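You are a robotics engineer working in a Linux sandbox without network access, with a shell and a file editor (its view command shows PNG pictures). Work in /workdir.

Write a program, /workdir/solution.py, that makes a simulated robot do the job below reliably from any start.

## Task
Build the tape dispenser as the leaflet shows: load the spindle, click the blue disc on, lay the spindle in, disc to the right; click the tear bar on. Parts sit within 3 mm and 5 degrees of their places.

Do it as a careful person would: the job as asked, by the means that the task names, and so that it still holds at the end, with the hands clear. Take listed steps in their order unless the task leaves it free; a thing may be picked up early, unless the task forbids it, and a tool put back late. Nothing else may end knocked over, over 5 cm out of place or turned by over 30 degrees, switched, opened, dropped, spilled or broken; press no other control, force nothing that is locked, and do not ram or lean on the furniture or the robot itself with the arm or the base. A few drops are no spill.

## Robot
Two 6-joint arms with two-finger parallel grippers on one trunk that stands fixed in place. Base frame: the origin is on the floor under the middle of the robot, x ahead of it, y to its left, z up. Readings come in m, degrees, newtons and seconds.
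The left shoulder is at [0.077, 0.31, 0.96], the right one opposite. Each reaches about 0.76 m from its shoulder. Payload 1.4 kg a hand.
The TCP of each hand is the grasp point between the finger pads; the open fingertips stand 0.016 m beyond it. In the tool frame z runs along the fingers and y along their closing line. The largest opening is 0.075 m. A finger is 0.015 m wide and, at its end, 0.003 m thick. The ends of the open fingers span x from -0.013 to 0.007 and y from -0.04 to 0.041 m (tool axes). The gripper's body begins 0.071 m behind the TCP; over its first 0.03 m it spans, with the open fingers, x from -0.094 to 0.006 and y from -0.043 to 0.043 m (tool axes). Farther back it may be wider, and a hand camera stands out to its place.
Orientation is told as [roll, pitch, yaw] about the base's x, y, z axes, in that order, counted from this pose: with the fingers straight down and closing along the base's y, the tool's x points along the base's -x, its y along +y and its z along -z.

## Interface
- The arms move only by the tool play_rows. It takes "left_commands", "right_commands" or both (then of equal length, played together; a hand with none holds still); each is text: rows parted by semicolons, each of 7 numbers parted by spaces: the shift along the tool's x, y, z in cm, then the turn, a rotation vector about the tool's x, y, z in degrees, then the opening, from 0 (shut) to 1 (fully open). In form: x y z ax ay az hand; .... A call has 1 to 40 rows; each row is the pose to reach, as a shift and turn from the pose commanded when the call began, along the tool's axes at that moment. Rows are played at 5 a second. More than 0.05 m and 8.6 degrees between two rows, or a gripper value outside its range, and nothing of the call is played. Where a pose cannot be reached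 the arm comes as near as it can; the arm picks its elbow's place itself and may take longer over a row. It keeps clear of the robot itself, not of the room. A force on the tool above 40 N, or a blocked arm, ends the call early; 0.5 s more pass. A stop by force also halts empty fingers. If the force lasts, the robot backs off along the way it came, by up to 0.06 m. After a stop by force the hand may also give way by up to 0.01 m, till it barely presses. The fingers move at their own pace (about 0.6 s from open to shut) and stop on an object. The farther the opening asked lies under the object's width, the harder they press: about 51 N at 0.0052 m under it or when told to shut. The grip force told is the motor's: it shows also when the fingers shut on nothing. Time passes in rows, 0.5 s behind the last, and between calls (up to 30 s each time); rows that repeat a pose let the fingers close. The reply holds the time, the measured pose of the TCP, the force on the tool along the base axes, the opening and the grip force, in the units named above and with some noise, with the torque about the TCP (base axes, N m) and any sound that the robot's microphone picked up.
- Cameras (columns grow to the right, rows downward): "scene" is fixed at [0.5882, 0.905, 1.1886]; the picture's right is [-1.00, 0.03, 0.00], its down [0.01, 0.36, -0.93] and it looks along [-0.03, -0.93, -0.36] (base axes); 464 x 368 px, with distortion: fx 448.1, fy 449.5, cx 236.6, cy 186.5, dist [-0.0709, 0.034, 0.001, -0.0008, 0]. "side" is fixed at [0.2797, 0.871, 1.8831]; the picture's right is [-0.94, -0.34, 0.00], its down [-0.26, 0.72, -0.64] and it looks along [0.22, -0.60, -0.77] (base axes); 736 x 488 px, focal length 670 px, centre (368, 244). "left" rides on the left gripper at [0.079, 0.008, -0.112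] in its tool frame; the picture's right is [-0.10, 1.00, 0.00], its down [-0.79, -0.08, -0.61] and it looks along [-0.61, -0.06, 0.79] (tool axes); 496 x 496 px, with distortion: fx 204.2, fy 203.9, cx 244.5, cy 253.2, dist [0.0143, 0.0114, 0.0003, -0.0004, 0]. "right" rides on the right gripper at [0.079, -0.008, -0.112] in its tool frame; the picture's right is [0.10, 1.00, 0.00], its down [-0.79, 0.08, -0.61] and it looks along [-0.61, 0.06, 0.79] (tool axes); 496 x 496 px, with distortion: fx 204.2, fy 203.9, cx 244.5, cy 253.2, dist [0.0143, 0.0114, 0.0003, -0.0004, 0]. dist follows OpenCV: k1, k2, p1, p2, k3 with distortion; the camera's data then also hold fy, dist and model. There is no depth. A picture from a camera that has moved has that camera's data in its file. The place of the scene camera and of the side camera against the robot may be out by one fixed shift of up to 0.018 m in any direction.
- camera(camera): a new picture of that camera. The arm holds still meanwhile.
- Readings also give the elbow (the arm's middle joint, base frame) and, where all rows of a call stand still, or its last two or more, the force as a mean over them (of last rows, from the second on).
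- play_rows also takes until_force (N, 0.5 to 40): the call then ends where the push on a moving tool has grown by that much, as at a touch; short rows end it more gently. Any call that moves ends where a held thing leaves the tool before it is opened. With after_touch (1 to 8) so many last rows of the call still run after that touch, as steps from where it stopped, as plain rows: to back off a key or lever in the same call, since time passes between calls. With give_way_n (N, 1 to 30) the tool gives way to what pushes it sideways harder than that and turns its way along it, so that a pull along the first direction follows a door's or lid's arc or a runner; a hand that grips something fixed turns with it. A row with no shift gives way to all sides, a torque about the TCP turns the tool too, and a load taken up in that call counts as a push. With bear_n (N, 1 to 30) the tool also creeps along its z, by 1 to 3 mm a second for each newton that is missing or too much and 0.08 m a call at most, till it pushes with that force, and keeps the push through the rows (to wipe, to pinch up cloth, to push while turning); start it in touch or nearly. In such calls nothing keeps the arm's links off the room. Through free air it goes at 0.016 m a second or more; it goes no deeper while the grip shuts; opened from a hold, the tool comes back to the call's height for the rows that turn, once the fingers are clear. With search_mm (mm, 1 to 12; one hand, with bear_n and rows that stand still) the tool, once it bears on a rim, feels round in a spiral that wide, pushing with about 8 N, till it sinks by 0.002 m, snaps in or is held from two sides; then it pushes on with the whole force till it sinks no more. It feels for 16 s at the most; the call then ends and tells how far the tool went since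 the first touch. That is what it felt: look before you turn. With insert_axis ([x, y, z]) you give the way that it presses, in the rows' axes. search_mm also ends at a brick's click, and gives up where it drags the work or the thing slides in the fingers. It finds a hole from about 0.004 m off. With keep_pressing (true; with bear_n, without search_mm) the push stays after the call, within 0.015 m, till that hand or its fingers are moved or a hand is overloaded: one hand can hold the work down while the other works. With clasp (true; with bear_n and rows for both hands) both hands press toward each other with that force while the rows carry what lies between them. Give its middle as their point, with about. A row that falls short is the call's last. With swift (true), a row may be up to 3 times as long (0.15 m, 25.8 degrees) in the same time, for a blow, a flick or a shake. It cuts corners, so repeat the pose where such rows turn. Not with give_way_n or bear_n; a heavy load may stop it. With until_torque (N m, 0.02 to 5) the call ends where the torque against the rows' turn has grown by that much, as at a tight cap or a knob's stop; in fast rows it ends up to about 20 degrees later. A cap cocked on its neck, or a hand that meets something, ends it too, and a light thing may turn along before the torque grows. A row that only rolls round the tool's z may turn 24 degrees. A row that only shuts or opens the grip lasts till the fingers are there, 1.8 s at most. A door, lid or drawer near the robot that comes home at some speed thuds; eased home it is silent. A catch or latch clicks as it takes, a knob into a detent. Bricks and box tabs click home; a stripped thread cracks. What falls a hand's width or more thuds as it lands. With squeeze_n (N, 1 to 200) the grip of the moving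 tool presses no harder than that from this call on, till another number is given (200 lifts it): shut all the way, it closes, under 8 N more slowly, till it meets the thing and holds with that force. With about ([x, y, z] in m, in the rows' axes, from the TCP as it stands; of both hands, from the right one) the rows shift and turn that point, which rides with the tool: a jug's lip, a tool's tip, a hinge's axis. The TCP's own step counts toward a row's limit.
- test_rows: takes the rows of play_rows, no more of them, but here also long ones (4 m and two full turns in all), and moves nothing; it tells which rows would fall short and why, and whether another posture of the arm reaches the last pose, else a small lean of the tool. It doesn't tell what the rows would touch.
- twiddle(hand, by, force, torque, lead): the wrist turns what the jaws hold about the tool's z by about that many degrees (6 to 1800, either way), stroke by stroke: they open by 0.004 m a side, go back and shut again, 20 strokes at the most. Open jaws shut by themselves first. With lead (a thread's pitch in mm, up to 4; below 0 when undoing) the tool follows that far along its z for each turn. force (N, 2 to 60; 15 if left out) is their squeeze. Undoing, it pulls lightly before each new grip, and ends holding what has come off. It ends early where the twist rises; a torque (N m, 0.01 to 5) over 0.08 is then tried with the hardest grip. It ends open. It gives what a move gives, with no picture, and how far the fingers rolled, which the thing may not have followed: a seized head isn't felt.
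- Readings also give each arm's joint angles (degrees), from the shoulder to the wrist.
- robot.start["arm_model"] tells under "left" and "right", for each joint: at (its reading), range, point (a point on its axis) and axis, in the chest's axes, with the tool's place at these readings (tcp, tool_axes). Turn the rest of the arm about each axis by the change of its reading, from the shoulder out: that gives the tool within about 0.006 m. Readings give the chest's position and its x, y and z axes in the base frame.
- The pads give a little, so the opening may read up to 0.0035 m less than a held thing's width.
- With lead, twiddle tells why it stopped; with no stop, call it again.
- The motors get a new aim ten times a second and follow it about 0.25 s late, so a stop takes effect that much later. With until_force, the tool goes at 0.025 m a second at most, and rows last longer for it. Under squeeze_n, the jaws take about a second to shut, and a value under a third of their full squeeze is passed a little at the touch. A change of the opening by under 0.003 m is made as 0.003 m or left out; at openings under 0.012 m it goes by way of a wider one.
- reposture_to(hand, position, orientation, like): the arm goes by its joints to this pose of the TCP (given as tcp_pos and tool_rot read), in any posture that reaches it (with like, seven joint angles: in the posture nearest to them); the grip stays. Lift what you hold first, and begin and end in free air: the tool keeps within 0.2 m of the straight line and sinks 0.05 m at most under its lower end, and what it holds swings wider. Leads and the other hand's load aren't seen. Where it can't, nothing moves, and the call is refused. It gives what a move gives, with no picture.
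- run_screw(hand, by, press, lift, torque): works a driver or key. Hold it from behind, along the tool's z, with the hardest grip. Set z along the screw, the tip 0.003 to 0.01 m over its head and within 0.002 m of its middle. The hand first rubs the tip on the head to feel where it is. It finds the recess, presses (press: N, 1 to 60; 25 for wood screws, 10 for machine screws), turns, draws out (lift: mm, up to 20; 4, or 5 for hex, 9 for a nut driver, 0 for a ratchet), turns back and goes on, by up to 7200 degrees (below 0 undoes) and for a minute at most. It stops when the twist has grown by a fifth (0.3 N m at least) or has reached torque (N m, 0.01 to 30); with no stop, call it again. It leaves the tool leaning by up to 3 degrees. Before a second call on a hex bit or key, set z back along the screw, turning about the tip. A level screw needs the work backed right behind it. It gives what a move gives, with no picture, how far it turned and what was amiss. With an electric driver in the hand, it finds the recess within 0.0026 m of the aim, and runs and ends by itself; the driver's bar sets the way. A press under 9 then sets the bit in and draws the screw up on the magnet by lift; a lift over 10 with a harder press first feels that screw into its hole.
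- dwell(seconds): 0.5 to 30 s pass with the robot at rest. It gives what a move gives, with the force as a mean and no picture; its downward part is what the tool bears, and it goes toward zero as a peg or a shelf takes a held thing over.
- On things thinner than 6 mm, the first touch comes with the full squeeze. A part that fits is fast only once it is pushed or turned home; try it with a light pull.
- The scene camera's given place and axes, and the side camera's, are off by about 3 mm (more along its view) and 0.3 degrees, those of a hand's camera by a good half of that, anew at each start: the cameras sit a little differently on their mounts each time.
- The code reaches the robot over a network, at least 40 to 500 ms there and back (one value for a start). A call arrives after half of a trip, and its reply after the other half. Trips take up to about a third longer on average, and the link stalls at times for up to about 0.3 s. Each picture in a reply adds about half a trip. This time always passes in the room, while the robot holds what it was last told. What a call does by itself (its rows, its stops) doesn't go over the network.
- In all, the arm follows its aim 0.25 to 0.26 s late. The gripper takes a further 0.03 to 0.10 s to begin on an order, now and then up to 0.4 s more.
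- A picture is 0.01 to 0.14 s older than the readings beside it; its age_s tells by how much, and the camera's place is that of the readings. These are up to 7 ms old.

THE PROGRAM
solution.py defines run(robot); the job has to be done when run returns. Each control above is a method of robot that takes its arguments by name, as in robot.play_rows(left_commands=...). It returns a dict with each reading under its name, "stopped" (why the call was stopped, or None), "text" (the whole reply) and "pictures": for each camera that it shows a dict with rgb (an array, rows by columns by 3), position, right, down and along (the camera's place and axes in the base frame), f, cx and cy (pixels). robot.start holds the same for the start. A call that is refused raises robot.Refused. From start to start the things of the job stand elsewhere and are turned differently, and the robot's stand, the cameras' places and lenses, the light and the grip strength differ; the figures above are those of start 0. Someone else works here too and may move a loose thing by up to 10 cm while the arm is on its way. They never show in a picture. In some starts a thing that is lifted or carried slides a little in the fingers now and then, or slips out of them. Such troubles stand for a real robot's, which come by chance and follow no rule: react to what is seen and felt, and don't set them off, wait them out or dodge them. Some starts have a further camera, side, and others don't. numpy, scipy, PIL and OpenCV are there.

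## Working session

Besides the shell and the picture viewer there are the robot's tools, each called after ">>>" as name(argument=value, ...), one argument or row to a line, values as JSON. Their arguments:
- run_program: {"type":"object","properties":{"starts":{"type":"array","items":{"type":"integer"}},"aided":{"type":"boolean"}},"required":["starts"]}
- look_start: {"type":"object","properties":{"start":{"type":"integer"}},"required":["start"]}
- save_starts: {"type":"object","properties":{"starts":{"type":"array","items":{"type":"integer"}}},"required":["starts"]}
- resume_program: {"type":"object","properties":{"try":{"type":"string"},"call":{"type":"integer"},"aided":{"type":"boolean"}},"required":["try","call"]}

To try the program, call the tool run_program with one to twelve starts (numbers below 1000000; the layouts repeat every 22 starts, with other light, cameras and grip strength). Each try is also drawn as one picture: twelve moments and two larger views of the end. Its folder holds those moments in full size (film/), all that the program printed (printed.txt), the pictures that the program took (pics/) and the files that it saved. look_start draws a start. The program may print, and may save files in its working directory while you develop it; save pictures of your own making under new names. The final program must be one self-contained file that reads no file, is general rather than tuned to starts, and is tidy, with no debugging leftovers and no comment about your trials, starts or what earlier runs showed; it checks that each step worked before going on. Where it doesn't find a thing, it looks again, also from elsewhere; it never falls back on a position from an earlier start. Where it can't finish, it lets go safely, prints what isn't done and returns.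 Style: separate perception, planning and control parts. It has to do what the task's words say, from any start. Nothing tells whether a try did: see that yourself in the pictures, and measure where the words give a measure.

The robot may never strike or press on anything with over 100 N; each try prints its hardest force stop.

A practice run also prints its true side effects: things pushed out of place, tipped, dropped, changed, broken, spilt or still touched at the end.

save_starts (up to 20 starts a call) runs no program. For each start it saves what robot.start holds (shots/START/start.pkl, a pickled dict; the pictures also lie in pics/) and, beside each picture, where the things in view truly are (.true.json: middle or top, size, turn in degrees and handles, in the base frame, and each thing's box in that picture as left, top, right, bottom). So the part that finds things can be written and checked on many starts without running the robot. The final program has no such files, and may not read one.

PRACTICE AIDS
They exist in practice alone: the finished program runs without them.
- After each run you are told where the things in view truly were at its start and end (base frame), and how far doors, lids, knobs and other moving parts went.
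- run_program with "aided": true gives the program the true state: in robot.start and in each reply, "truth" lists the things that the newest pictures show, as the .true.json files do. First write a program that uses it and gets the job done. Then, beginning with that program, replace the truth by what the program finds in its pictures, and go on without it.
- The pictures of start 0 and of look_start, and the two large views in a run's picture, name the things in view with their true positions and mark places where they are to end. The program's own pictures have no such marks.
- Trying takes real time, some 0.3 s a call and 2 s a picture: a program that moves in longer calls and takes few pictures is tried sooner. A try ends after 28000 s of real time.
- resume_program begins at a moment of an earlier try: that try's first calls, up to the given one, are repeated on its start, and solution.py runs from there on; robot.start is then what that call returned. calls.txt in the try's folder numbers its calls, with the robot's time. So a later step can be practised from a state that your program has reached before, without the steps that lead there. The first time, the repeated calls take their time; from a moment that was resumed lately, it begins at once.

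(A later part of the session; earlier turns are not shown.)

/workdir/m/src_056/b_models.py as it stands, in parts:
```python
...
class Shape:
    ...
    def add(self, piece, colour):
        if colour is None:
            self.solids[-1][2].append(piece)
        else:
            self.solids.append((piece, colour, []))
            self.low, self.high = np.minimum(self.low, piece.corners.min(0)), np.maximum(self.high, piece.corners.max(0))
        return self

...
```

```bash
cd /workdir && sed -n 205,245p runs/056_start1047/dev.txt | cut -c1-130; echo; sed -n 62,112p runs/056_start1055/dev.txt | grep -v " base " | cut -c1-110
```

```text
313 look r 1.6s base 387/0.75 tear bar 38/0.80  true-est [ -2.6 -10.6   2.5] low 869 tilt 1/1
313   seen off [ 3.1 -3.1 31.5] rot [-1.  -0.7 -0.4] F [1.9 1.4 0.3]
315 look l 2.1s  
CROSS [-0.  -0.4  0.8 -0.2  0.   0.1]
318 look r 1.3s base 352/0.76 tear bar 37/0.74  true-est [ -2.5 -10.9   2.6] low 847 tilt 9/9
318   seen off [-0.7 -5.9  9.7] rot [ 9.2 -0.   0.2] F [ 5.4  4.3 -0.5]
319   go 3.7 off [ 0.5 -5.1  4. ] rot [ 9.7 -0.1 -0. ] F [ 4.7  4.  -0.4]
320 look r 1.5s base 356/0.75 tear bar 37/0.67  true-est [ -2.5 -11.1   2.5] low 841 tilt 10/10
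320   seen off [ 0.1 -5.6  3.5] rot [ 9.8 -0.2  0. ] F [ 4.7  4.  -0.4]
321   go 2.5 off [0.2 1.9 4.5] rot [10.6  0.1  0. ] F [-6.4 -6.1 -0.1]
322   go 3.5 off [0.2 1.6 5.5] rot [ 7.3  0.2 -0.1] F [-6.2 -5.  -0.3]
323   go 3.5 off [0.3 2.2 4.8] rot [7.1 0.3 0.1] F [-6.9 -6.  -1.8]
324   go 3.5 off [-0.2  1.2  6.5] rot [3.6 0.1 0.2] F [-6.6 -5.7 -0.8]
325   go 3.5 off [0.6 3.2 8.6] rot [3.8 0.1 0.1] F [-2.8 -3.9  5. ]
326   go 4.6 off [1.9 7.1 8.1] rot [ 1.8 -0.8  0.1] F [-5.7 -5.6  0.3]
327   go 4.1 off [ 2.4 10.3  8.4] rot [ 2.3 -0.6  0.2] F [-6.5 -5.6  0.3]
328 look r 1.5s base 328/0.76 tear bar 34/0.75  true-est [ -2.2 -10.7   2.9] low 847 tilt 2/2
328   seen off [ 2.7 10.2 10.1] rot [ 1.8 -0.8  0.3] F [-6.5 -5.6  0.3]
329   go 4.1 off [ 3.8  8.2 10.5] rot [ 1.9 -0.8  0.1] F [-1.9  0.1  2.2]
SETBACK the tear bar has got beside its seat
CHECKPOINT 331 STEP ridge #1 t=1295s
PLAN tear bar right cost 2.2 pitch 20 w 18 
333 look r 1.2s base 376/0.75 tear bar 37/0.80  true-est [ -2.8 -10.5   2.9] low 868 tilt 0/0
333   seen off [ 0.  -0.3 30. ] rot [-0.2  0.2 -0.1] F [6.1 4.8 0.6]
335 look l 1.5s  
CROSS [ 0.   0.9 -0.4 11.  -0.  -0. ]
339 look r 1.5s base 321/0.74 tear bar 37/0.62  true-est [ -2.9 -11.1   4.8] low 843 tilt 20/12
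339   seen off [-1.1 -6.2  8.1] rot [12.1  0.1  0. ] F [ 0.9  0.1 -0.9]
342 look r 1.5s base 314/0.77 tear bar 36/0.68  true-est [ -3.2 -11.4   5. ] low 849 tilt 18/9
342   seen off [ 0.6 -3.9 14. ] rot [ 9.5 -0.5  0.2] F [0.3 0.4 0.4]
343   go 8.0 off [-0.2 -5.   7.9] rot [9.8 0.1 0. ] F [-0.7 -0.6  2.1]
344   go 1.9 off [-0.3 -4.8  3.1] rot [10.1 -0.  -0.1] F [ 0.1 -1.   2.2]
345 look r 2.0s base 331/0.74 tear bar 37/0.59  true-est [ -3.1 -10.9   5. ] low 838 tilt 19/10
345   seen off [-0.6 -5.9  2.7] rot [10.4  0.  -0.4] F [ 0.1 -1.   2.2]
346   go 1.7 off [0.1 0.2 3.1] rot [10.3 -0.1 -0.1] F [-5.  -5.6  1.2]
347   go 2.1 off [-0.1 -0.1  3.2] rot [ 6.4  0.  -0. ] F [-5.7 -5.  -0.2]
348   go 2.2 off [-0.4 -0.2  3.2] rot [ 3.1 -0.3 -0.2] F [-5.7 -5.5 -0.7]
349   go 2.2 off [-0.6 -0.3  2.4] rot [ 0.2 -0.2 -0.2] F [-6.  -5.9  0. ]
350 look r 1.9s base 340/0.76 tear bar 40/0.46  true-est [ -2.7 -11.5   5.7] low 838 tilt 8/3
350   seen off [ 0.3 -0.4  2.1] rot [ 2.9 -0.5 -0.4] F [-6.  -5.9  0. ]
351 move r at [446.2  55.2 858.1] miss [ 0.   1.6 -1.1  0.6  0.2  0.2] F [ 0.4  0.5 11.6] w 17.2

CROSS [ 0.   0.   0.2  0.1 -0.1 -0.1]
100   seen off [ 3.5 -0.6 18.5] rot [ -0.3 -10.8   0.4] F [ 3.3  4.1 -1.6]
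101   go 12.5 off [ 7.5 -0.1 16.6] rot [  0.2 -11.5  -0.3] F [-1.5 -1.6  1. ]
102   go 10.6 off [ 5.5  0.8 13.2] rot [  0.2 -11.4  -0.1] F [ 0.  -0.7  1.4]
103   go 10.0 off [ 8.3  0.5 14.3] rot [  0.3 -11.4  -0.2] F [-4.2 -5.  -0.3]
104   seen off [ 8.7  0.4 15.5] rot [  0.6 -11.4  -0.3] F [-4.2 -5.  -0.3]
105   go 9.5 off [ 7.  -0.1 12. ] rot [  0.4 -11.3  -0.1] F [1.4 2.4 0.7]
106   seen off [ 7.8 -0.5 12.4] rot [  0.1 -12.2  -0. ] F [1.4 2.4 0.7]
107   go 11.4 off [ 2.4  1.5 11.4] rot [  0.3 -11.7   0.1] F [ 6.2  5.2 -1.9]
108   go 10.4 off [ 0.9  0.8 13.9] rot [ 0.4 -7.6 -0.1] F [-3.1 -4.2 -0.2]
109   go 12.4 off [ 0.6  1.8 14.3] rot [ 0.5 -7.5  0.2] F [ 0.1 -2.5 -0.4]
110   go 12.4 off [ 1.3  2.4 17. ] rot [ 0.8 -3.7  0.1] F [-4.8 -5.1  1.1]
111   go 13.0 off [-2.6  2.5 18.1] rot [ 0.6 -3.1  0.4] F [3.6 3.8 6.4]
112   go 14.1 off [-2.3  1.4 17.5] rot [ 0.6  0.3 -0. ] F [-5.7 -6.3 -0.2]
113   go 13.5 off [-3.1  1.9 18.3] rot [0.6 0.3 0.3] F [5.  4.2 5.5]
114   seen off [-1.9  1.  18.2] rot [0.6 0.2 0. ] F [5.  4.2 5.5]
115   go 12.2 off [ 2.7 -0.5 16.8] rot [ 0.  -0.7 -0.3] F [-4.7 -5.4  0. ]
116   seen off [ 1.   0.5 17. ] rot [ 0.  -0.4 -0.2] F [-4.7 -5.4  0. ]
SETBACK the second plate sticks on its way in
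CHECKPOINT 118 STEP left slot #1 t=428s
PLAN second plate right cost 2.4 pitch 35 w 8 
120   seen off [-1.2  0.4 41.7] rot [-0.   0.6 -0. ] F [ 0.6  0.9 -1.7]
122 look l 1.9s  MISSED {'first plate'}
CROSS [ 0.1  0.1  0.7  0.1  0.2 -0. ]
125   seen off [ 5.4 -0.5 20.7] rot [-0.3 -7.9 -0.1] F [ 4.3  5.7 -0.8]
126   go 14.7 off [ 7.1 -0.  17. ] rot [ 0.3 -7.8  0.1] F [0.6 1.6 0.9]
127   go 12.0 off [ 5.6  0.1 13.6] rot [ 0.3 -7.9  0.1] F [ 2.5  3.  -0. ]
128   seen off [ 5.8 -0.2 13.9] rot [ 0.4 -7.9  0.1] F [ 2.5  3.  -0. ]
129   go 12.9 off [-0.2  1.  12.7] rot [ 0.4 -7.7  0.3] F [ 3.3  1.9 -2.3]
130   go 11.7 off [-0.7  0.8 14.8] rot [ 0.3 -5.1  0.1] F [-4.4 -5.8 -0.7]
131   go 13.8 off [-3.6  0.2 17. ] rot [ 0.3 -1.8  0.3] F [-4.4 -5.1 -0. ]
132   go 13.9 off [-4.7  1.8 17.6] rot [ 0.7 -1.9  0.5] F [4.4 4.1 4.8]
133   go 13.9 off [-2.9  0.5 17. ] rot [0.6 0.5 0.3] F [-5.8 -6.8 -1. ]
134   go 13.9 off [-5.9  1.1 18.1] rot [0.5 0.9 0.5] F [3.9 4.2 6.4]
135   seen off [-4.4  0.8 18.1] rot [0.4 0.3 0.3] F [3.9 4.2 6.4]
136   go 12.1 off [ 1.4  0.7 16.5] rot [ 0.7 -0.4 -0. ] F [-6.6 -7.1 -0.1]
137   go 10.5 off [ 0.9  0.2 12.9] rot [ 0.4 -0.5 -0.1] F [-1.6 -2.2 -1. ]
138   go 6.9 off [ 1.1 -0.2 11.9] rot [ 0.3 -0.6 -0.1] F [-1.4 -1.5  0.7]
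139   seen off [ 2.3  0.  13. ] rot [ 0.4 -1.1 -0.2] F [-1.4 -1.5  0.7]
SETBACK the second plate sticks on its way in
CHECKPOINT 141 STEP left slot #2 t=519s
```

```bash
cd /workdir && dev/build.sh && wc solution.py && cat src/a_geometry.py | head -60 && sed -n 130,361p src/f_planning.py
```

```text
  2217  13674 116158 solution.py
"""Builds the tape dispenser with two arms and their hand cameras.

Geometry    poses, solid shapes, the parts, the hand and the arm
Perception  one filter over all parts and the arms' errors, fed by edges in the pictures
Planning    grips, resting places and collision-free paths
Control     arm moves, picking, fitting, and the job's steps with their checks
"""
from collections import Counter, deque, namedtuple
from contextlib import contextmanager, suppress
from functools import lru_cache
from itertools import product

import cv2
import numpy as np
from scipy.spatial import ConvexHull, KDTree
from scipy.spatial.transform import Rotation

# ======================================================================================
# Geometry
# ======================================================================================

MM = 1e-3
DEG = np.pi / 180
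X, Y, Z = np.eye(3)
ZERO = np.zeros(3)
SIDES = ("left", "right")
SIGN = {"left": 1, "right": -1}
DOWN = np.diag([-1.0, 1.0, -1.0])


def unit(v):
    return v / np.linalg.norm(v, axis=-1, keepdims=True)


def rotation(vector):
    return Rotation.from_rotvec(np.reshape(vector, (-1, 3))).as_matrix().reshape(np.shape(vector) + (3,))


def pose(R=np.eye(3), p=(0, 0, 0)):
    """A 4 x 4 pose, or a stack of them."""
    R, p = np.asarray(R, float), np.asarray(p, float)
    T = np.zeros(np.broadcast_shapes(R.shape[:-2], p.shape[:-1]) + (4, 4))
    T[..., :3, :3], T[..., :3, 3], T[..., 3, 3] = R, p, 1
    return T


def shift(x=0.0, y=0.0, z=0.0):
    return pose(p=np.stack(np.broadcast_arrays(x, y, z), -1))


def turn(axis, degrees):
    return pose(rotation(np.multiply.outer(np.asarray(degrees) * DEG, axis)))


def inverse(T):
    R = np.swapaxes(T[..., :3, :3], -1, -2)
    return pose(R, -(R @ T[..., :3, 3:])[..., 0])


def apply(T, points):
def approach(tools, rise=LIFT):
    """For each tool pose, the poses on the way there along the fingers, and on the way up."""
    return np.stack([tools @ shift(z=-back) for back in (0, 0.01, 0.025, STAND_OFF)] + [shift(z=rise) @ tools], -3)


class Planner:
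    """Chooses grips and paths that the arms can reach and that keep clear of the things and the room."""

    # The robot's platform and the other arm, where it is parked.
    ROBOT = {side: Shape().box(0, 0, 2 * PLATFORM_FRONT, 1000, 0, PLATFORM_TOP, GREY)
             .box(150, -SIGN[side] * 480, 330, 240, 1000, 1400, GREY) for side in SIDES}
    EASY, DETOUR = 9, 4  # a cost that needs no second thought, and the cost of putting a thing down on the way

    def __init__(self, scene):
        self.scene = scene
        self.troubles = {side: [] for side in SIDES}  # postures in which something went wrong

    def gaps(self, side, angles, opening, load=(), ignore=()):
        """For each obstacle, the least room left to the arm and to what it carries at any of these joint angles."""
        scene = self.scene
        spheres = [hand_spheres(opening)]
        spheres += [np.insert(apply(scene.relative(name, side), KINDS[name].outline[::2]), 3, MM, 1) for name in load]
        spheres = np.concatenate(spheres)
        joints = scene.kinematics[side].chain(angles)[1]
        forearm = joints[:, 3:4] + np.linspace(0, 0.6, 4)[:, None] * (joints[:, 2:3] - joints[:, 3:4])
        points = np.concatenate([apply(scene.hand_at(side, angles), spheres[:, :3]), forearm], 1).reshape(-1, 3)
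        radii = np.tile(np.r_[spheres[:, 3], [0.045] * 4], len(angles))
        height = points[:, 2] - scene.pose("table")[2, 3]
        gaps = {"table": (height - radii).min(), "leaflet": (scene.back() + 0.025 + 0.27 * height - points[:, 0] - radii).min()}
        bodies = {name: (KINDS[name].shape, scene.pose(name)) for name in scene.known() if name not in (*load, *ignore)}
        for name, (shape, T) in (bodies | {"robot": (self.ROBOT[side], pose())}).items():
            local = apply(inverse(T), points)
            near = np.maximum(shape.low - local, local - shape.high).max(-1) - radii < 0.03
            gaps[name] = (shape.distance(local[near]) - radii[near]).min(initial=0.03)
        return gaps | {"robot": min(gaps["robot"], self.shoulder_room(side, scene.kinematics[side].forward(angles)).min())}

    def shoulder_room(self, side, tools):
        away = apply(tools, KEEP_OUT[1, :3]) - self.scene.kinematics[side].root
        return np.linalg.norm(away, axis=-1) - KEEP_OUT[1, 3] - SHOULDER_RADIUS

    def postures(self, side, ways):
        """For each way of the tool, its joint angles and how awkward they are; infinite out of reach."""
        angles, bulk = self.scene.angles_for(side, ways), hand_spheres(0)[-8:]
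        margin = self.scene.kinematics[side].margin(angles).min(-1)
        height = (apply(ways, bulk[:, :3])[..., 2] - bulk[:, 3]).min((-1, -2)) - TABLE_HEIGHT
        beyond = np.maximum(apply(ways, KEEP_OUT[:, :3])[..., ::2] - (PLATFORM_FRONT * MM, PLATFORM_TOP * MM), 0)
        room = np.minimum((np.linalg.norm(beyond, axis=-1) - KEEP_OUT[:, 3]).min(-1), self.shoulder_room(side, ways)).min(-1)
        strains = np.mean((angles[..., 4] / DEG / 50) ** 2 + (angles[..., 5] / DEG / 110) ** 2, -1)
        strains += (np.maximum(22 - margin, 0) / 10) ** 2 + (np.maximum(11 - margin, 0) / 2.5) ** 2
        strains += (np.maximum(0.02 - room, 0) / 0.01) ** 2
        for trouble in self.troubles[side]:
            strains += 2 * np.exp(-((np.linalg.norm(angles - trouble, axis=-1).min(-1) / (20 * DEG)) ** 2))
        return angles, np.where((margin > 2) & (np.minimum(height, room) > 0), strains, np.inf)

    def stance(self, side, ways, opening, work, ignore=(), costs=0):
        """The cost and the number of the best of these ways of the tool.

        The fingers may come close to the work; from all else the arm had better keep a distance.
        """
        angles, strains = self.postures(side, ways)
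        strains, best = strains + costs, (np.inf, 0)
        for k in np.argsort(strains):
            if strains[k] >= best[0]:
                break
            gaps = self.gaps(side, angles[k], opening, ignore=ignore)
            crowding = sum(max(1 - gap / (0.004 if name in work else 0.015), 0) ** 2 for name, gap in gaps.items())
            if min(gaps.values()) > 0:
                best = min(best, (strains[k] + 3 * crowding, k))
        return best

    def placing(self, name, hold, seat):
        """The best way into the seat with this hold: its cost, the thing's pose there, and the end that leads."""
        goals, grip, parent, costs = seat.local @ ways_in(name, seat.parent), hold.grip, self.scene.pose(seat.parent), 0
        ends = seat.entry.ends if seat.entry else np.zeros((1, 3))
        goals, ends = np.repeat(goals, len(ends), 0), np.tile(ends, (len(goals), 1))
        ways = approach(shift(z=seat.short) @ parent @ goals @ grip.tool, seat.depth - seat.short + HOVER)
        if seat.entry:
            points, outward = apply(goals, seat.middle) + ends, unit(ends)
            leaning = turn(np.cross(Z, outward), seat.entry.lean) @ pose(p=-points) @ goals @ grip.tool
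            mouth = [pose(p=points + seat.depth * Z + k * seat.entry.inset * outward) @ leaning for k in (-1, 1)]
            ways = np.concatenate([ways, parent @ np.stack(mouth, 1)], 1)
            costs = len(seat.entry.ends[1:]) * (1 - np.sum(outward * (goals @ grip.tool)[:, :3, 0], 1))  # best toward the camera
        cost, k = self.stance(hold.side, ways, min(grip.width + 0.008, FULL_OPENING), [seat.parent], self.scene.riders(name), costs)
        return cost, goals[k], ends[k]

    def pickings(self, name, family):
        """The best hold for each arm and each grip that can take the thing where it is."""
        holds = []
        for grip, side in product(family, SIDES):
            tools = KINDS[name].symmetry @ grip.tool
            cost, k = self.stance(side, approach(self.scene.pose(name) @ tools), grip.opening, self.scene.riders(name) + ["table"])
            holds.append(Hold(grip.cost + cost, side, grip._replace(tool=tools[k])))
        return [hold for hold in holds if hold.cost < np.inf]

    def placings(self, name, family, seat):
        """Each hold, with what it costs to bring the thing into the seat with it."""
        holds = [Hold(grip.cost, side, grip) for grip, side in product(family, SIDES)]
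        return [hold._replace(cost=hold.cost + self.placing(name, hold, seat)[0]) for hold in holds]

    def cheapest(self, name, holds, seat):
        """The hold that brings the thing into the seat at the least cost in all."""
        best = NO_HOLD
        for hold in sorted(holds, key=lambda hold: hold.cost):
            if hold.cost < best.cost and (cost := hold.cost + self.placing(name, hold, seat)[0]) < best.cost:
                best = hold._replace(cost=cost)
        return best

    def resting_places(self, name):
        """Seats on bare parts of the table in which the thing lies steadily."""
        scene, spots = self.scene, table_grid(0.025).reshape(-1, 3)
        outline = np.concatenate([apply(scene.relative(rider, name), KINDS[rider].outline) for rider in scene.riders(name)])
        rests = STEADY.get(name, pose()[None]) @ pose(p=-KINDS[name].shape.middle)
        rests = shift(z=-apply(rests, outline)[..., 2].min(-1)) @ rests
        taken = [scene.cells[~(scene.cloth & scene.top)]]
        for other in set(scene.known()) - set(scene.riders(name)):
            shape, local = KINDS[other].shape, apply(scene.relative("table", other), scene.cells)
            taken.append(scene.cells[np.linalg.norm(local - np.clip(local, shape.low, shape.high), axis=-1) < 0.01])
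        taken = KDTree(np.concatenate(taken)[:, :2])
        spots = spots[(taken.query(spots[:, :2])[0] > 0.025) & (np.abs(spots[:, :2]) < 0.47).all(1)]
        poses = (pose(p=spots)[:, None, None] @ turn(Z, np.arange(0, 360, 30))[:, None] @ rests).reshape(-1, 4, 4)
        poses = poses[taken.query(apply(poses, outline[::1 + len(outline) // 40])[..., :2])[0].min(-1) > 0.016]
        chosen = np.random.default_rng(0).permutation(len(poses))[:1200]
        return [Seat("table", T, HOVER, 3 * MM, 14 * MM, 2 * MM * (name == "tear bar")) for T in poses[chosen]]

    def stopover(self, name, firsts, lasts=(), spare=()):
        """Where best to put the thing down with one of the first holds, so that it can go on to one of the last.

        Gives the first hold, with the cost of it all, and the place. The way on may have one more stopover.
        """
        places, best = self.resting_places(name) + list(spare), (NO_HOLD, None)
        if not places:
            return best
        rests = np.array([self.scene.pose(place.parent) @ place.local for place in places])

        def strains(holds, turns=KINDS[name].symmetry):
            poses = rests[:, None] @ turns[::3 if KINDS[name].round else 1]
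            return np.array([self.postures(hold.side, approach(poses @ hold.grip.tool))[1].min(1) for hold in holds])

        def least(table, holds):
            return (table + np.array([[hold.cost] for hold in holds])).min(0)

        bounds = least(strains(firsts, ways_in(name, "table")), firsts)
        if lasts:
            table = strains(lasts)
            longer = (strains(lasts, ways_in(name, "table")) + least(table, lasts)).min(1) + self.DETOUR
            lasts = [hold._replace(cost=min(hold.cost, hold.grip.cost + cost)) for hold, cost in zip(lasts, longer)]
            bounds += least(table, lasts)
        for k in np.argsort(bounds)[:40]:
            if bounds[k] < best[0].cost:
                hold = self.cheapest(name, firsts, places[k])
                cost = hold.cost + self.DETOUR + (self.cheapest(name, lasts, places[k]).cost if lasts else 0)
                if cost < best[0].cost:
                    best = hold._replace(cost=cost), places[k]
        return best

    def transfer(self, name, family, seat, holds, spare=()):
        """The best of these holds, and where to take the thing with it: into its seat, or to a stopover first."""
        plans = [(self.cheapest(name, holds, seat), seat)]
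        if holds and plans[0][0].cost > self.EASY:
            plans.append(self.stopover(name, holds, self.placings(name, family, seat), spare))
        return min(plans, key=lambda plan: plan[0].cost)

    def walled_in(self, name, seat, other, other_seat):
        """Whether the thing's seat is hard to get at once the other thing is in place."""
        before = self.scene.save()
        self.scene.put(other, other_seat.parent, other_seat.local, 0)
        cost = min(hold.cost for hold in self.placings(name, GRIPS[name], seat))
        self.scene.restore(before)
        return cost > self.EASY

    def viewing(self, point):
        """An empty hand and its pose for a close look at a point."""
        tools, empty = pose(p=point) @ LEANING @ shift(z=-0.085), [side for side in SIDES if not self.scene.riders(side)]
        views = [(*self.stance(side, tools[:, None], FULL_OPENING, (), costs=LEANING_COST), side) for side in empty]
        cost, k, side = min(views, default=(np.inf, 0, None))
        return (side, tools[k]) if cost < np.inf else None

    def side_view(self, side, name):
        """A pose in which this hand sees the broad side of the held thing, well away from the holding arm."""
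        scene, other, T = self.scene, SIDES[side == "left"], self.scene.pose(name)
        tools = pose(p=T[:3, 3]) @ LEANING @ shift(z=-0.26)
        sight = np.abs(unit(apply(inverse(T) @ tools, scene.mounts[side][:3, 3])))
        facing = 1 - sight[:, 2] if KINDS[name].round else sight[:, 1 if name in PLATES else 0]
        joints = scene.kinematics[other].chain(scene.nodes[other + " joints"].angles[None])[1][0]
        limb = np.r_[apply(scene.pose(other), KEEP_OUT[:, :3]), np.linspace(joints[2], joints[3], 5)]
        apart = KDTree(limb).query(apply(tools, KEEP_OUT[:, :3]))[0].min(-1) > 0.17
        fit = apart & (facing > 0.4) & (SIGN[side] * LEANING[:, 1, 2] < 0.1)
        cost, k = self.stance(side, tools[:, None], FULL_OPENING, (), costs=np.where(fit, 10 * (1 - facing), np.inf))
        return tools[k] if cost < np.inf else None

    def tapping(self, name, point):
        """The best hold for pressing a point of the thing down with the lowest corner of the shut fingertips."""
        corner = np.clip(-6 * LEANING[:, 2, :2], -1, 1) * (7, 3) + (1, 0)
        tools = pose(p=point) @ LEANING @ shift(*-corner.T * MM, -FINGER_TIP * MM)
        riders, holds = self.scene.riders(name), []
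        for side in SIDES:
            cost, k = self.stance(side, approach(tools), 0, [self.scene.nodes[name].parent], riders, LEANING_COST)
            holds.append(Hold(cost, side, Grip(inverse(self.scene.pose(name)) @ tools[k], 0, 0, 0)))
        return min(holds, key=lambda hold: hold.cost)

    def raised(self, side, angles, level, radius=0.0):
        """The posture with the tool at least that high and that far out from the shoulder, or drawn in as reach demands."""
        kinematics = self.scene.kinematics[side]
        T = kinematics.forward(angles)
        outward = (T[:3, 3] - kinematics.root) * (1, 1, 0)
        rise, stretch = max(level - T[2, 3], 0), max(radius - np.linalg.norm(outward), 0)
        if rise == stretch == 0:
            return angles
        options = kinematics.solve(pose(p=rise * Z + np.outer(stretch - np.arange(0, 0.15, 0.01), unit(outward))) @ T)
        return options[np.minimum(kinematics.margin(options), 3).argmax()]

    def route(self, side, start, goal, openings, load=()):
        """Joint angles to pass through: up as far as needed, across, and down. The fingers move on the way across."""
        kinematics, best = self.scene.kinematics[side], (-np.inf, np.array([start, goal]))

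        def shortfall(a, b, opening, leeway):
            path = np.linspace(a, b, 2 + int(np.abs(b - a).max() / DEG / 1.5))
            gaps = self.gaps(side, path, opening, load)
            return min(gap - min(leeway.get(name, 1) - 2 * MM, 0.02) for name, gap in gaps.items())

        first, last = (self.gaps(side, end[None], opening, load) for end, opening in zip((start, goal), openings))
        room = {name: min(first[name], last[name]) for name in ("robot", "leaflet")}
        for radius, level in product((0, 0.28), np.arange(0.78, 1.12, 0.03)):
            corners = np.array([start, *(self.raised(side, end, level, radius) for end in (start, goal)), goal])
            if kinematics.margin(corners[1:3]).min() >= min(0, kinematics.margin(corners[::3]).min()):
                worst = min(shortfall(*corners[:2], openings[0], first), shortfall(*corners[2:], openings[1], last),
                            *(shortfall(*corners[1:3], opening, room) for opening in set(openings)))
                if worst > best[0] + 0.1 * MM:
                    best = worst, corners
                if worst >= 0:
                    break
        return best[1]
```

```bash
cd /workdir && for s in 1035 1042; do echo == $s; grep -n -i "CHECKPOINT\|click\|snap" runs/055_start$s/dev.txt | tail -9 | cut -c1-120; done; python -m pyflakes solution.py 2>&1 | head; awk 'length>140' solution.py | wc -l; grep -n -i "truth\|debug\|open(\|pickle\|todo\|start [0-9]\|print(" solution.py
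```

```text
== 1035
114:CHECKPOINT 168 STEP spacer #0 t=466s
129:CHECKPOINT 193 STEP yellow roll #0 t=523s
146:CHECKPOINT 220 STEP boss #0 t=592s
169:   ! 250 {'heard': 'snap'}
171:CHECKPOINT 253 STEP notches #0 t=677s
192:CHECKPOINT 280 STEP notches #1 t=752s
250:CHECKPOINT 345 STEP notches #2 t=917s
276:CHECKPOINT 380 STEP ridge #0 t=1069s
279:   ! 390 {'heard': 'snap'}
== 1042
120:CHECKPOINT 183 STEP yellow roll #0 t=573s
136:CHECKPOINT 211 STEP boss #0 t=650s
158:   ! 243 {'heard': 'snap'}
160:CHECKPOINT 246 STEP notches #0 t=767s
213:CHECKPOINT 307 STEP notches #1 t=968s
217:CHECKPOINT 313 STEP notches #2 t=983s
219:CHECKPOINT 317 STEP notches #3 t=994s
253:CHECKPOINT 363 STEP ridge #0 t=1197s
256:   ! 377 {'heard': 'snap'}
python3.13: No module named pyflakes
0
2185:            print("Setback:", setback)
2213:        print("Not done: " + "; ".join(undone) if undone else "The tape dispenser is built.")
```

```bash
cd /workdir && python - <<'E'
import ast,re,collections
s=open('solution.py').read(); t=ast.parse(s)
defs=set()
for n in ast.walk(t):
    if isinstance(n,(ast.FunctionDef,ast.ClassDef)): defs.add(n.name)
    if isinstance(n,ast.Name) and isinstance(n.ctx,ast.Store): defs.add(n.id)
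    if isinstance(n,ast.Attribute) and isinstance(n.ctx,ast.Store): defs.add(n.attr)
    if isinstance(n,ast.alias): defs.add(n.asname or n.name)
used=collections.Counter()
for n in ast.walk(t):
    if isinstance(n,ast.Name) and isinstance(n.ctx,ast.Load): used[n.id]+=1
    if isinstance(n,ast.Attribute) and isinstance(n.ctx,ast.Load): used[n.attr]+=1
print(sorted(d for d in defs if not used[d]))
E
sed -n 60,156p src/a_geometry.py | grep -n '#\|"""' | cut -c1-150; grep -n '#\|"""' src/b_models.py | cut -c1-170; md5sum solution.py; ls runs | sed 's/.*start//' | sort -n | uniq | awk '$1>=100 && $1<1000' | tr '\n' ' '
```

```text
['_']
8:    """The shift and the rotation vector of a pose."""
17:    """Carries a small twist from the frame T into the frame that T is given in."""
32:    """The rotation whose two named axes point along the first direction and as near the second as can be."""
46:    """One arm: base turn, shoulder, elbow, wrist pitch, wrist yaw and roll."""
59:        """The tool's pose, and each joint's point and axis, for one set of angles or a stack."""
74:        """How a point that rides with the tool shifts, and how the tool turns, with each joint."""
79:        """The angles for a pose or a stack. Out of reach, the elbow comes out beyond straight."""
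94:        """Degrees left to the nearest joint limit or to a stretched elbow."""
14:        """Where each ray enters and leaves."""
43:    """Coloured solids with holes, built from sizes in mm. A piece without colour is a hole in the last solid."""
84:        """The range and the colour at which each ray first meets the shape."""
96:        """A lower bound of each point's distance from the shape; negative inside."""
106:        """Points along the edges with their directions; given an eye, also along the outlines of round walls."""
127:    """A sort of thing: its shape, the turns that leave it the same, and the ways in which it can lie."""
139:# The base's x runs from its post to its back, so the dispenser's right is -y.
226:REEL = Kind(reel_shape(), (RED, YELLOW, BLUE, CREAM), ROUND, ((X, 0), (X, 38), (X, 90), (X, 145)))  # the loaded spindle
230:# A finger from its tip up, in mm along the tool's z: how thick it is, and the x of its far edge.
234:# The two lines that bound an open finger in its own camera's picture (x, y beyond the gripping face, z).
247:    """What the hand hides from the cameras, a little enlarged."""
257:    """The open fingers' outline, each line drawn so that its normal points away from the finger."""
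268:    """The hand as spheres (x, y, z, radius) for clearance checks."""
9b5d1233d9fa5bed15d40f08634b5f07  solution.py
```

>>> run_program(
  starts=[300,301,302,303,304,305,306,307,308,309,310,311],
)

```text
start 300: the program ran to its end; ended at 583 s after 317 calls; force stops 0; side effects: none; picture: runs/057_start300/film.png
truly, at the start (base frame, m): dispenser base middle [0.452, -0.024, 0.798], turned -83.0 degrees; side plate middle [0.485, -0.192, 0.804], turned -90.0 degrees; side plate middle [0.485, -0.248, 0.804], turned -90.0 degrees; tape spindle middle [0.39, 0.15, 0.827], turned -90.0 degrees; red tape roll middle [0.359, 0.317, 0.771], turned 44.0 degrees; yellow tape roll middle [0.512, 0.34, 0.772], turned -163.0 degrees; spacer ring middle [0.515, 0.15, 0.771], turned -90.0 degrees; blue end disc middle [0.378, -0.283, 0.768], turned -7.0 degrees; tear bar middle [0.325, -0.178, 0.765], turned -94.0 degrees; side plate board middle [0.415, -0.22, 0.762], turned -90.0 degrees; tape roll board middle [0.45, 0.21, 0.772], turned -90.0 degrees
truly, at the end (base frame, m): dispenser base middle [0.452, -0.024, 0.798], turned -83.0 degrees; side plate middle [0.493, -0.068, 0.808], turned -83.0 degrees; side plate middle [0.481, 0.029, 0.808], turned -83.0 degrees; tape spindle middle [0.487, -0.021, 0.837], turned -173.0 degrees; red tape roll middle [0.485, -0.004, 0.837], turned -173.0 degrees; yellow tape roll middle [0.489, -0.038, 0.837], turned 7.0 degrees; spacer ring middle [0.487, -0.021, 0.837], turned -173.0 degrees; blue end disc middle [0.492, -0.057, 0.837], turned 7.0 degrees; tear bar middle [0.365, -0.035, 0.846], turned -83.0 degrees; side plate board middle [0.415, -0.22, 0.762], turned -90.0 degrees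; tape roll board middle [0.451, 0.209, 0.772], turned -90.0 degrees
The tape dispenser is built.

start 301: the program ran to its end; ended at 712 s after 369 calls; force stops 0; side effects: none; picture: runs/057_start301/film.png
truly, at the start (base frame, m): dispenser base middle [0.457, -0.067, 0.798], turned 95.0 degrees; side plate middle [0.478, -0.236, 0.804], turned -89.0 degrees; side plate middle [0.479, -0.292, 0.804], turned -89.0 degrees; tape spindle middle [0.336, 0.085, 0.827], turned -113.0 degrees; red tape roll middle [0.305, 0.239, 0.768], turned -147.0 degrees; yellow tape roll middle [0.471, 0.251, 0.774], turned 173.0 degrees; spacer ring middle [0.509, 0.099, 0.771], turned -92.0 degrees; blue end disc middle [0.388, -0.266, 0.773], turned -89.0 degrees; tear bar middle [0.302, -0.347, 0.765], turned 78.0 degrees; side plate board middle [0.408, -0.265, 0.762], turned -89.0 degrees; tape roll board middle [0.446, 0.161, 0.772], turned -92.0 degrees
truly, at the end (base frame, m): dispenser base middle [0.457, -0.067, 0.798], turned 95.0 degrees; side plate middle [0.417, -0.021, 0.808], turned -85.0 degrees; side plate middle [0.426, -0.118, 0.808], turned -85.0 degrees; tape spindle middle [0.421, -0.069, 0.837], turned 6.0 degrees; red tape roll middle [0.423, -0.086, 0.837], turned 6.0 degrees; yellow tape roll middle [0.419, -0.052, 0.837], turned 6.0 degrees; spacer ring middle [0.421, -0.069, 0.837], turned 6.0 degrees; blue end disc middle [0.417, -0.033, 0.837], turned -174.0 degrees; tear bar middle [0.544, -0.058, 0.846], turned -84.0 degrees; side plate board middle [0.408, -0.265, 0.762], turned -89.0 degrees
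The tape dispenser is built.

start 302: the program ran to its end; ended at 727 s after 427 calls; force stops 0; side effects: none; picture: runs/057_start302/film.png
truly, at the start (base frame, m): dispenser base middle [0.555, 0.074, 0.798], turned -104.0 degrees; side plate middle [0.537, -0.086, 0.804], turned -90.0 degrees; side plate middle [0.537, -0.142, 0.804], turned -90.0 degrees; tape spindle middle [0.44, 0.25, 0.827], turned -90.0 degrees; red tape roll middle [0.405, 0.448, 0.771], turned -59.0 degrees; yellow tape roll middle [0.588, 0.436, 0.772], turned 14.0 degrees; spacer ring middle [0.565, 0.25, 0.771], turned -90.0 degrees; blue end disc middle [0.447, -0.114, 0.773], turned -90.0 degrees; tear bar middle [0.34, -0.152, 0.764], turned 165.0 degrees; tape roll board middle [0.5, 0.31, 0.772], turned -90.0 degrees; side plate board middle [0.467, -0.114, 0.762], turned -90.0 degrees
truly, at the end (base frame, m): dispenser base middle [0.555, 0.074, 0.798], turned -104.0 degrees; side plate middle [0.601, 0.113, 0.808], turned -104.0 degrees; side plate middle [0.577, 0.018, 0.808], turned -104.0 degrees; tape spindle middle [0.589, 0.064, 0.837], turned 166.0 degrees; red tape roll middle [0.593, 0.081, 0.837], turned 166.0 degrees; yellow tape roll middle [0.584, 0.048, 0.837], turned -14.0 degrees; spacer ring middle [0.589, 0.064, 0.837], turned 166.0 degrees; blue end disc middle [0.58, 0.029, 0.837], turned 166.0 degrees; tear bar middle [0.469, 0.096, 0.846], turned -104.0 degrees; tape roll board middle [0.5, 0.309, 0.772], turned -90.0 degrees
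Setback: the tear bar has moved
Setback: the tear bar doesn't go in
The tape dispenser is built.

start 303: the program ran to its end; ended at 702 s after 335 calls; force stops 0; side effects: none; picture: runs/057_start303/film.png
truly, at the start (base frame, m): dispenser base middle [0.513, -0.044, 0.798], turned -92.0 degrees; side plate middle [0.485, -0.192, 0.804], turned -90.0 degrees; side plate middle [0.485, -0.248, 0.804], turned -90.0 degrees; tape spindle middle [0.336, 0.124, 0.827], turned 97.0 degrees; red tape roll middle [0.368, 0.361, 0.771], turned -88.0 degrees; yellow tape roll middle [0.514, 0.325, 0.773], turned -41.0 degrees; spacer ring middle [0.516, 0.151, 0.771], turned -92.0 degrees; blue end disc middle [0.395, -0.22, 0.773], turned -90.0 degrees; tear bar middle [0.316, -0.294, 0.765], turned -85.0 degrees; side plate board middle [0.415, -0.22, 0.762], turned -90.0 degrees; tape roll board middle [0.453, 0.213, 0.772], turned -92.0 degrees
truly, at the end (base frame, m): dispenser base middle [0.513, -0.044, 0.798], turned -92.0 degrees; side plate middle [0.547, -0.094, 0.808], turned -92.0 degrees; side plate middle [0.549, 0.004, 0.808], turned -92.0 degrees; tape spindle middle [0.548, -0.047, 0.837], turned -2.0 degrees; red tape roll middle [0.549, -0.029, 0.837], turned 178.0 degrees; yellow tape roll middle [0.548, -0.063, 0.837], turned 178.0 degrees; spacer ring middle [0.548, -0.046, 0.837], turned 178.0 degrees; blue end disc middle [0.547, -0.083, 0.837], turned 178.0 degrees; tear bar middle [0.425, -0.042, 0.846], turned 88.0 degrees; tape roll board middle [0.453, 0.214, 0.772], turned -92.0 degrees; side plate board middle [0.415, -0.22, 0.762], turned -90.0 degrees
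Setback: the left arm was halted: stopped in row 7 (left hand): the held thing left the tool; the commanded pose is now the measured one
The tape dispenser is built.

start 304: the program ran to its end; ended at 685 s after 358 calls; force stops 0; side effects: none; picture: runs/057_start304/film.png
truly, at the start (base frame, m): dispenser base middle [0.567, 0.003, 0.798], turned -96.0 degrees; side plate middle [0.535, -0.142, 0.804], turned -90.0 degrees; side plate middle [0.535, -0.198, 0.804], turned -90.0 degrees; tape spindle middle [0.421, 0.157, 0.827], turned 8.0 degrees; red tape roll middle [0.374, 0.28, 0.771], turned -95.0 degrees; yellow tape roll middle [0.553, 0.406, 0.771], turned 72.0 degrees; spacer ring middle [0.565, 0.2, 0.771], turned -90.0 degrees; blue end disc middle [0.445, -0.17, 0.773], turned -90.0 degrees; tear bar middle [0.369, -0.239, 0.765], turned 106.0 degrees; tape roll board middle [0.5, 0.26, 0.772], turned -90.0 degrees; side plate board middle [0.465, -0.17, 0.762], turned -90.0 degrees
truly, at the end (base frame, m): dispenser base middle [0.567, 0.003, 0.798], turned -96.0 degrees; side plate middle [0.597, -0.049, 0.808], turned -96.0 degrees; side plate middle [0.607, 0.048, 0.808], turned -96.0 degrees; tape spindle middle [0.602, -0.002, 0.837], turned -6.0 degrees; red tape roll middle [0.604, 0.016, 0.837], turned 174.0 degrees; yellow tape roll middle [0.601, -0.018, 0.837], turned -6.0 degrees; spacer ring middle [0.603, -0.001, 0.837], turned 174.0 degrees; blue end disc middle [0.598, -0.038, 0.837], turned 174.0 degrees; tear bar middle [0.48, 0.013, 0.846], turned 84.0 degrees; tape roll board middle [0.5, 0.26, 0.772], turned -90.0 degrees
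The tape dispenser is built.

start 305: the program ran to its end; ended at 568 s after 294 calls; force stops 0; side effects: none; picture: runs/057_start305/film.png
truly, at the start (base frame, m): dispenser base middle [0.475, -0.131, 0.798], turned -90.0 degrees; side plate middle [0.435, -0.292, 0.804], turned -90.0 degrees; side plate middle [0.435, -0.348, 0.804], turned -90.0 degrees; tape spindle middle [0.311, 0.054, 0.827], turned -92.0 degrees; red tape roll middle [0.309, 0.262, 0.771], turned 20.0 degrees; yellow tape roll middle [0.441, 0.169, 0.778], turned -92.0 degrees; spacer ring middle [0.436, 0.049, 0.771], turned -92.0 degrees; blue end disc middle [0.345, -0.32, 0.773], turned -90.0 degrees; tear bar middle [0.236, -0.319, 0.764], turned 145.0 degrees; tape roll board middle [0.373, 0.111, 0.772], turned -92.0 degrees; side plate board middle [0.365, -0.32, 0.762], turned -90.0 degrees
truly, at the end (base frame, m): dispenser base middle [0.475, -0.131, 0.798], turned -90.0 degrees; side plate middle [0.51, -0.082, 0.808], turned -90.0 degrees; side plate middle [0.511, -0.179, 0.808], turned -90.0 degrees; tape spindle middle [0.51, -0.13, 0.837], turned -180.0 degrees; red tape roll middle [0.51, -0.113, 0.837], turned -180.0 degrees; yellow tape roll middle [0.511, -0.147, 0.837], turned -180.0 degrees; spacer ring middle [0.51, -0.13, 0.837], turned -180.0 degrees; blue end disc middle [0.51, -0.167, 0.837], turned -180.0 degrees; tear bar middle [0.387, -0.131, 0.846], turned 90.0 degrees; side plate board middle [0.365, -0.32, 0.762], turned -90.0 degrees
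The tape dispenser is built.

start 306: the program ran to its end; ended at 944 s after 443 calls; force stops 0; side effects: none; picture: runs/057_start306/film.png
truly, at the start (base frame, m): dispenser base middle [0.453, -0.121, 0.798], turned -76.0 degrees; side plate middle [0.535, -0.292, 0.804], turned -90.0 degrees; side plate middle [0.535, -0.348, 0.804], turned -90.0 degrees; tape spindle middle [0.39, 0.051, 0.827], turned -70.0 degrees; red tape roll middle [0.355, 0.204, 0.767], turned -175.0 degrees; yellow tape roll middle [0.587, 0.194, 0.776], turned 135.0 degrees; spacer ring middle [0.565, 0.05, 0.771], turned -90.0 degrees; blue end disc middle [0.445, -0.32, 0.773], turned -90.0 degrees; tear bar middle [0.52, -0.224, 0.759], turned 172.0 degrees; side plate board middle [0.465, -0.32, 0.762], turned -90.0 degrees; tape roll board middle [0.5, 0.11, 0.772], turned -90.0 degrees
truly, at the end (base frame, m): dispenser base middle [0.453, -0.121, 0.798], turned -76.0 degrees; side plate middle [0.498, -0.16, 0.808], turned -77.0 degrees; side plate middle [0.476, -0.066, 0.808], turned -76.0 degrees; tape spindle middle [0.487, -0.113, 0.837], turned -167.0 degrees; red tape roll middle [0.483, -0.096, 0.837], turned -167.0 degrees; yellow tape roll middle [0.491, -0.129, 0.837], turned 13.0 degrees; spacer ring middle [0.486, -0.113, 0.837], turned -167.0 degrees; blue end disc middle [0.495, -0.149, 0.837], turned -167.0 degrees; tear bar middle [0.368, -0.142, 0.846], turned 103.0 degrees; side plate board middle [0.465, -0.32, 0.762], turned -90.0 degrees
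Setback: the left arm was halted: stopped in row 9 (left hand): the held thing left the tool; the commanded pose is now the measured one
Setback: the tear bar has moved
The tape dispenser is built.

start 307: the program ran to its end; ended at 750 s after 424 calls; force stops 0; side effects: none; picture: runs/057_start307/film.png
truly, at the start (base frame, m): dispenser base middle [0.473, 0.038, 0.798], turned -81.0 degrees; side plate middle [0.435, -0.142, 0.804], turned -90.0 degrees; side plate middle [0.435, -0.198, 0.804], turned -90.0 degrees; tape spindle middle [0.283, 0.16, 0.827], turned -99.0 degrees; red tape roll middle [0.293, 0.296, 0.774], turned 117.0 degrees; yellow tape roll middle [0.475, 0.403, 0.771], turned -28.0 degrees; spacer ring middle [0.465, 0.2, 0.771], turned -90.0 degrees; blue end disc middle [0.256, -0.222, 0.765], turned 146.0 degrees; tear bar middle [0.237, -0.082, 0.759], turned -147.0 degrees; side plate board middle [0.365, -0.17, 0.762], turned -90.0 degrees; tape roll board middle [0.4, 0.26, 0.772], turned -90.0 degrees
truly, at the end (base frame, m): dispenser base middle [0.473, 0.038, 0.798], turned -81.0 degrees; side plate middle [0.516, -0.004, 0.808], turned -81.0 degrees; side plate middle [0.5, 0.092, 0.808], turned -81.0 degrees; tape spindle middle [0.508, 0.044, 0.837], turned -170.0 degrees; red tape roll middle [0.505, 0.061, 0.837], turned 10.0 degrees; yellow tape roll middle [0.511, 0.027, 0.837], turned -170.0 degrees; spacer ring middle [0.508, 0.044, 0.837], turned -170.0 degrees; blue end disc middle [0.514, 0.007, 0.837], turned -170.0 degrees; tear bar middle [0.386, 0.024, 0.846], turned 99.0 degrees; tape roll board middle [0.4, 0.26, 0.772], turned -90.0 degrees; side plate board middle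 [0.365, -0.17, 0.762], turned -90.0 degrees
The tape dispenser is built.

start 308: the program ran to its end; ended at 833 s after 433 calls; force stops 0; side effects: none; picture: runs/057_start308/film.png
truly, at the start (base frame, m): dispenser base middle [0.514, -0.053, 0.798], turned -92.0 degrees; side plate middle [0.535, -0.192, 0.804], turned -90.0 degrees; side plate middle [0.535, -0.248, 0.804], turned -90.0 degrees; tape spindle middle [0.441, 0.104, 0.827], turned 88.0 degrees; red tape roll middle [0.433, 0.326, 0.773], turned -178.0 degrees; yellow tape roll middle [0.575, 0.317, 0.774], turned -59.0 degrees; spacer ring middle [0.565, 0.15, 0.771], turned -90.0 degrees; blue end disc middle [0.445, -0.22, 0.773], turned -90.0 degrees; tear bar middle [0.37, -0.22, 0.765], turned -90.0 degrees; tape roll board middle [0.5, 0.21, 0.772], turned -90.0 degrees; side plate board middle [0.465, -0.22, 0.762], turned -90.0 degrees
truly, at the end (base frame, m): dispenser base middle [0.514, -0.053, 0.798], turned -92.0 degrees; side plate middle [0.548, -0.103, 0.808], turned -92.0 degrees; side plate middle [0.551, -0.005, 0.808], turned -92.0 degrees; tape spindle middle [0.55, -0.056, 0.838], turned -2.0 degrees; red tape roll middle [0.55, -0.039, 0.837], turned -2.0 degrees; yellow tape roll middle [0.549, -0.073, 0.837], turned 178.0 degrees; spacer ring middle [0.549, -0.056, 0.837], turned 178.0 degrees; blue end disc middle [0.549, -0.092, 0.837], turned 178.0 degrees; tear bar middle [0.426, -0.05, 0.846], turned -92.0 degrees; side plate board middle [0.465, -0.22, 0.762], turned -90.0 degrees; tape roll board middle [0.5, 0.21, 0.772], turned -90.0 degrees
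Setback: the second plate sticks on its way in
Setback: the second plate sticks on its way in
The tape dispenser is built.

start 309: the program ran to its end; ended at 720 s after 387 calls; force stops 0; side effects: none; picture: runs/057_start309/film.png
truly, at the start (base frame, m): dispenser base middle [0.532, 0.041, 0.798], turned 86.0 degrees; side plate middle [0.485, -0.142, 0.804], turned -90.0 degrees; side plate middle [0.485, -0.198, 0.804], turned -90.0 degrees; tape spindle middle [0.327, 0.158, 0.827], turned -8.0 degrees; red tape roll middle [0.301, 0.324, 0.768], turned 173.0 degrees; yellow tape roll middle [0.471, 0.353, 0.774], turned -166.0 degrees; spacer ring middle [0.498, 0.199, 0.771], turned -94.0 degrees; blue end disc middle [0.395, -0.17, 0.773], turned -90.0 degrees; tear bar middle [0.302, -0.148, 0.765], turned -118.0 degrees; tape roll board middle [0.437, 0.263, 0.772], turned -94.0 degrees; side plate board middle [0.415, -0.17, 0.762], turned -90.0 degrees
truly, at the end (base frame, m): dispenser base middle [0.532, 0.041, 0.798], turned 86.0 degrees; side plate middle [0.501, 0.092, 0.808], turned -95.0 degrees; side plate middle [0.493, -0.005, 0.808], turned -94.0 degrees; tape spindle middle [0.497, 0.044, 0.837], turned 175.0 degrees; red tape roll middle [0.496, 0.027, 0.837], turned 175.0 degrees; yellow tape roll middle [0.498, 0.061, 0.837], turned 175.0 degrees; spacer ring middle [0.497, 0.044, 0.837], turned -5.0 degrees; blue end disc middle [0.5, 0.081, 0.837], turned -5.0 degrees; tear bar middle [0.62, 0.034, 0.846], turned -95.0 degrees; tape roll board middle [0.437, 0.263, 0.772], turned -94.0 degrees
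Setback: the spacer doesn't click
The tape dispenser is built.

start 310: the program ran to its end; ended at 895 s after 437 calls; force stops 0; side effects: none; picture: runs/057_start310/film.png
truly, at the start (base frame, m): dispenser base middle [0.413, 0.04, 0.798], turned -84.0 degrees; side plate middle [0.45, -0.137, 0.804], turned -93.0 degrees; side plate middle [0.448, -0.193, 0.804], turned -93.0 degrees; tape spindle middle [0.297, 0.199, 0.827], turned -82.0 degrees; red tape roll middle [0.333, 0.387, 0.772], turned -149.0 degrees; yellow tape roll middle [0.464, 0.326, 0.778], turned -89.0 degrees; spacer ring middle [0.466, 0.206, 0.771], turned -89.0 degrees; blue end disc middle [0.359, -0.161, 0.773], turned -93.0 degrees; tear bar middle [0.241, -0.186, 0.759], turned -93.0 degrees; tape roll board middle [0.4, 0.265, 0.772], turned -89.0 degrees; side plate board middle [0.379, -0.162, 0.762], turned -93.0 degrees; bagged beige trousers middle [0.652, -0.423, 0.779], turned -103.0 degrees
truly, at the end (base frame, m): dispenser base middle [0.413, 0.04, 0.798], turned -84.0 degrees; side plate middle [0.453, -0.005, 0.808], turned -84.0 degrees; side plate middle [0.443, 0.092, 0.808], turned -84.0 degrees; tape spindle middle [0.448, 0.043, 0.837], turned -174.0 degrees; red tape roll middle [0.447, 0.06, 0.837], turned 6.0 degrees; yellow tape roll middle [0.45, 0.026, 0.837], turned -174.0 degrees; spacer ring middle [0.448, 0.043, 0.837], turned -174.0 degrees; blue end disc middle [0.452, 0.006, 0.837], turned -174.0 degrees; tear bar middle [0.325, 0.03, 0.846], turned -84.0 degrees; tape roll board middle [0.4, 0.265, 0.772], turned -89.0 degrees; side plate board middle [0.379, -0.162, 0.762], turned -93.0 degrees
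Setback: the tear bar has moved
Setback: the tear bar has moved
Setback: found no way to take the tear bar
Setback: found no way to take the tear bar
The tape dispenser is built.

start 311: the program ran to its end; ended at 656 s after 338 calls; force stops 0; side effects: none; picture: runs/057_start311/film.png
truly, at the start (base frame, m): dispenser base middle [0.426, 0.026, 0.798], turned -69.0 degrees; side plate middle [0.435, -0.142, 0.804], turned -90.0 degrees; side plate middle [0.435, -0.198, 0.804], turned -90.0 degrees; tape spindle middle [0.34, 0.2, 0.827], turned -90.0 degrees; red tape roll middle [0.333, 0.392, 0.772], turned 26.0 degrees; yellow tape roll middle [0.465, 0.32, 0.778], turned -90.0 degrees; spacer ring middle [0.465, 0.2, 0.771], turned -90.0 degrees; blue end disc middle [0.345, -0.17, 0.773], turned -90.0 degrees; tear bar middle [0.259, -0.242, 0.765], turned -107.0 degrees; side plate board middle [0.365, -0.17, 0.762], turned -90.0 degrees; tape roll board middle [0.4, 0.26, 0.772], turned -90.0 degrees; tape dispenser leaflet middle [0.721, 0.177, 0.883], turned -84.0 degrees
truly, at the end (base frame, m): dispenser base middle [0.426, 0.026, 0.798], turned -69.0 degrees; side plate middle [0.476, -0.007, 0.808], turned -69.0 degrees; side plate middle [0.441, 0.084, 0.808], turned -69.0 degrees; tape spindle middle [0.459, 0.038, 0.837], turned -159.0 degrees; red tape roll middle [0.453, 0.053, 0.837], turned -159.0 degrees; yellow tape roll middle [0.466, 0.022, 0.837], turned -158.0 degrees; spacer ring middle [0.46, 0.038, 0.837], turned -159.0 degrees; blue end disc middle [0.473, 0.003, 0.837], turned -159.0 degrees; tear bar middle [0.344, -0.006, 0.846], turned -69.0 degrees; tape roll board middle [0.4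, 0.26, 0.772], turned -90.0 degrees; side plate board middle [0.365, -0.17, 0.762], turned -90.0 degrees
Setback: the tear bar has moved
Setback: the tear bar has moved
The tape dispenser is built.
```

```bash
cd /workdir && md5sum solution.py && ls runs/057_start310 runs/057_start310/film && ls runs/057_start310/pics | wc -l && tail -5 runs/057_start310/calls.txt | cut -c1-200; sed -n '/^# The base/,/^def /p' src/b_models.py | head -20
```

```text
9b5d1233d9fa5bed15d40f08634b5f07  solution.py
runs/057_start310:
calls.txt
film
film.png
pics
printed.txt
solution.py

runs/057_start310/film:
00_0s.png
01_35s.png
02_85s.png
03_110s.png
04_159s.png
05_204s.png
06_288s.png
07_360s.png
08_502s.png
09_624s.png
10_809s.png
11_895s.png
270
433 882.7 s camera
434 886.8 s play_rows
435 890.4 s play_rows
436 890.7 s camera
437 894.7 s play_rows
# The base's x runs from its post to its back, so the dispenser's right is -y.
SLOT_X, SLOT_Y, SLOT_FLOOR, BASE_TOP = 35, 48.5, 12, 30
POST_X, POST_TOP, RIDGE_TOP = -88, 88, 97
BOARD_TOP, HOLDER_X, HOLDER_Y, HOLDER_TOP = 8, 70, 28, 24
SOCKET, SOCKET_TOP, KEY_DEPTH = (-60, -60), 43.7, 9
PLATE_TOP, NOTCH_FLOOR = 93, 70
KEY_FOOT, FLANGE_TOP, DRUM_TOP, BOSS_TOP, SPINDLE_TOP, PIN = 26, 40, 100, 114, 139, 12
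BAR_TOP, BLADE_TOP, TOOTH = 15, 19.5, 4


def base_shape():
```

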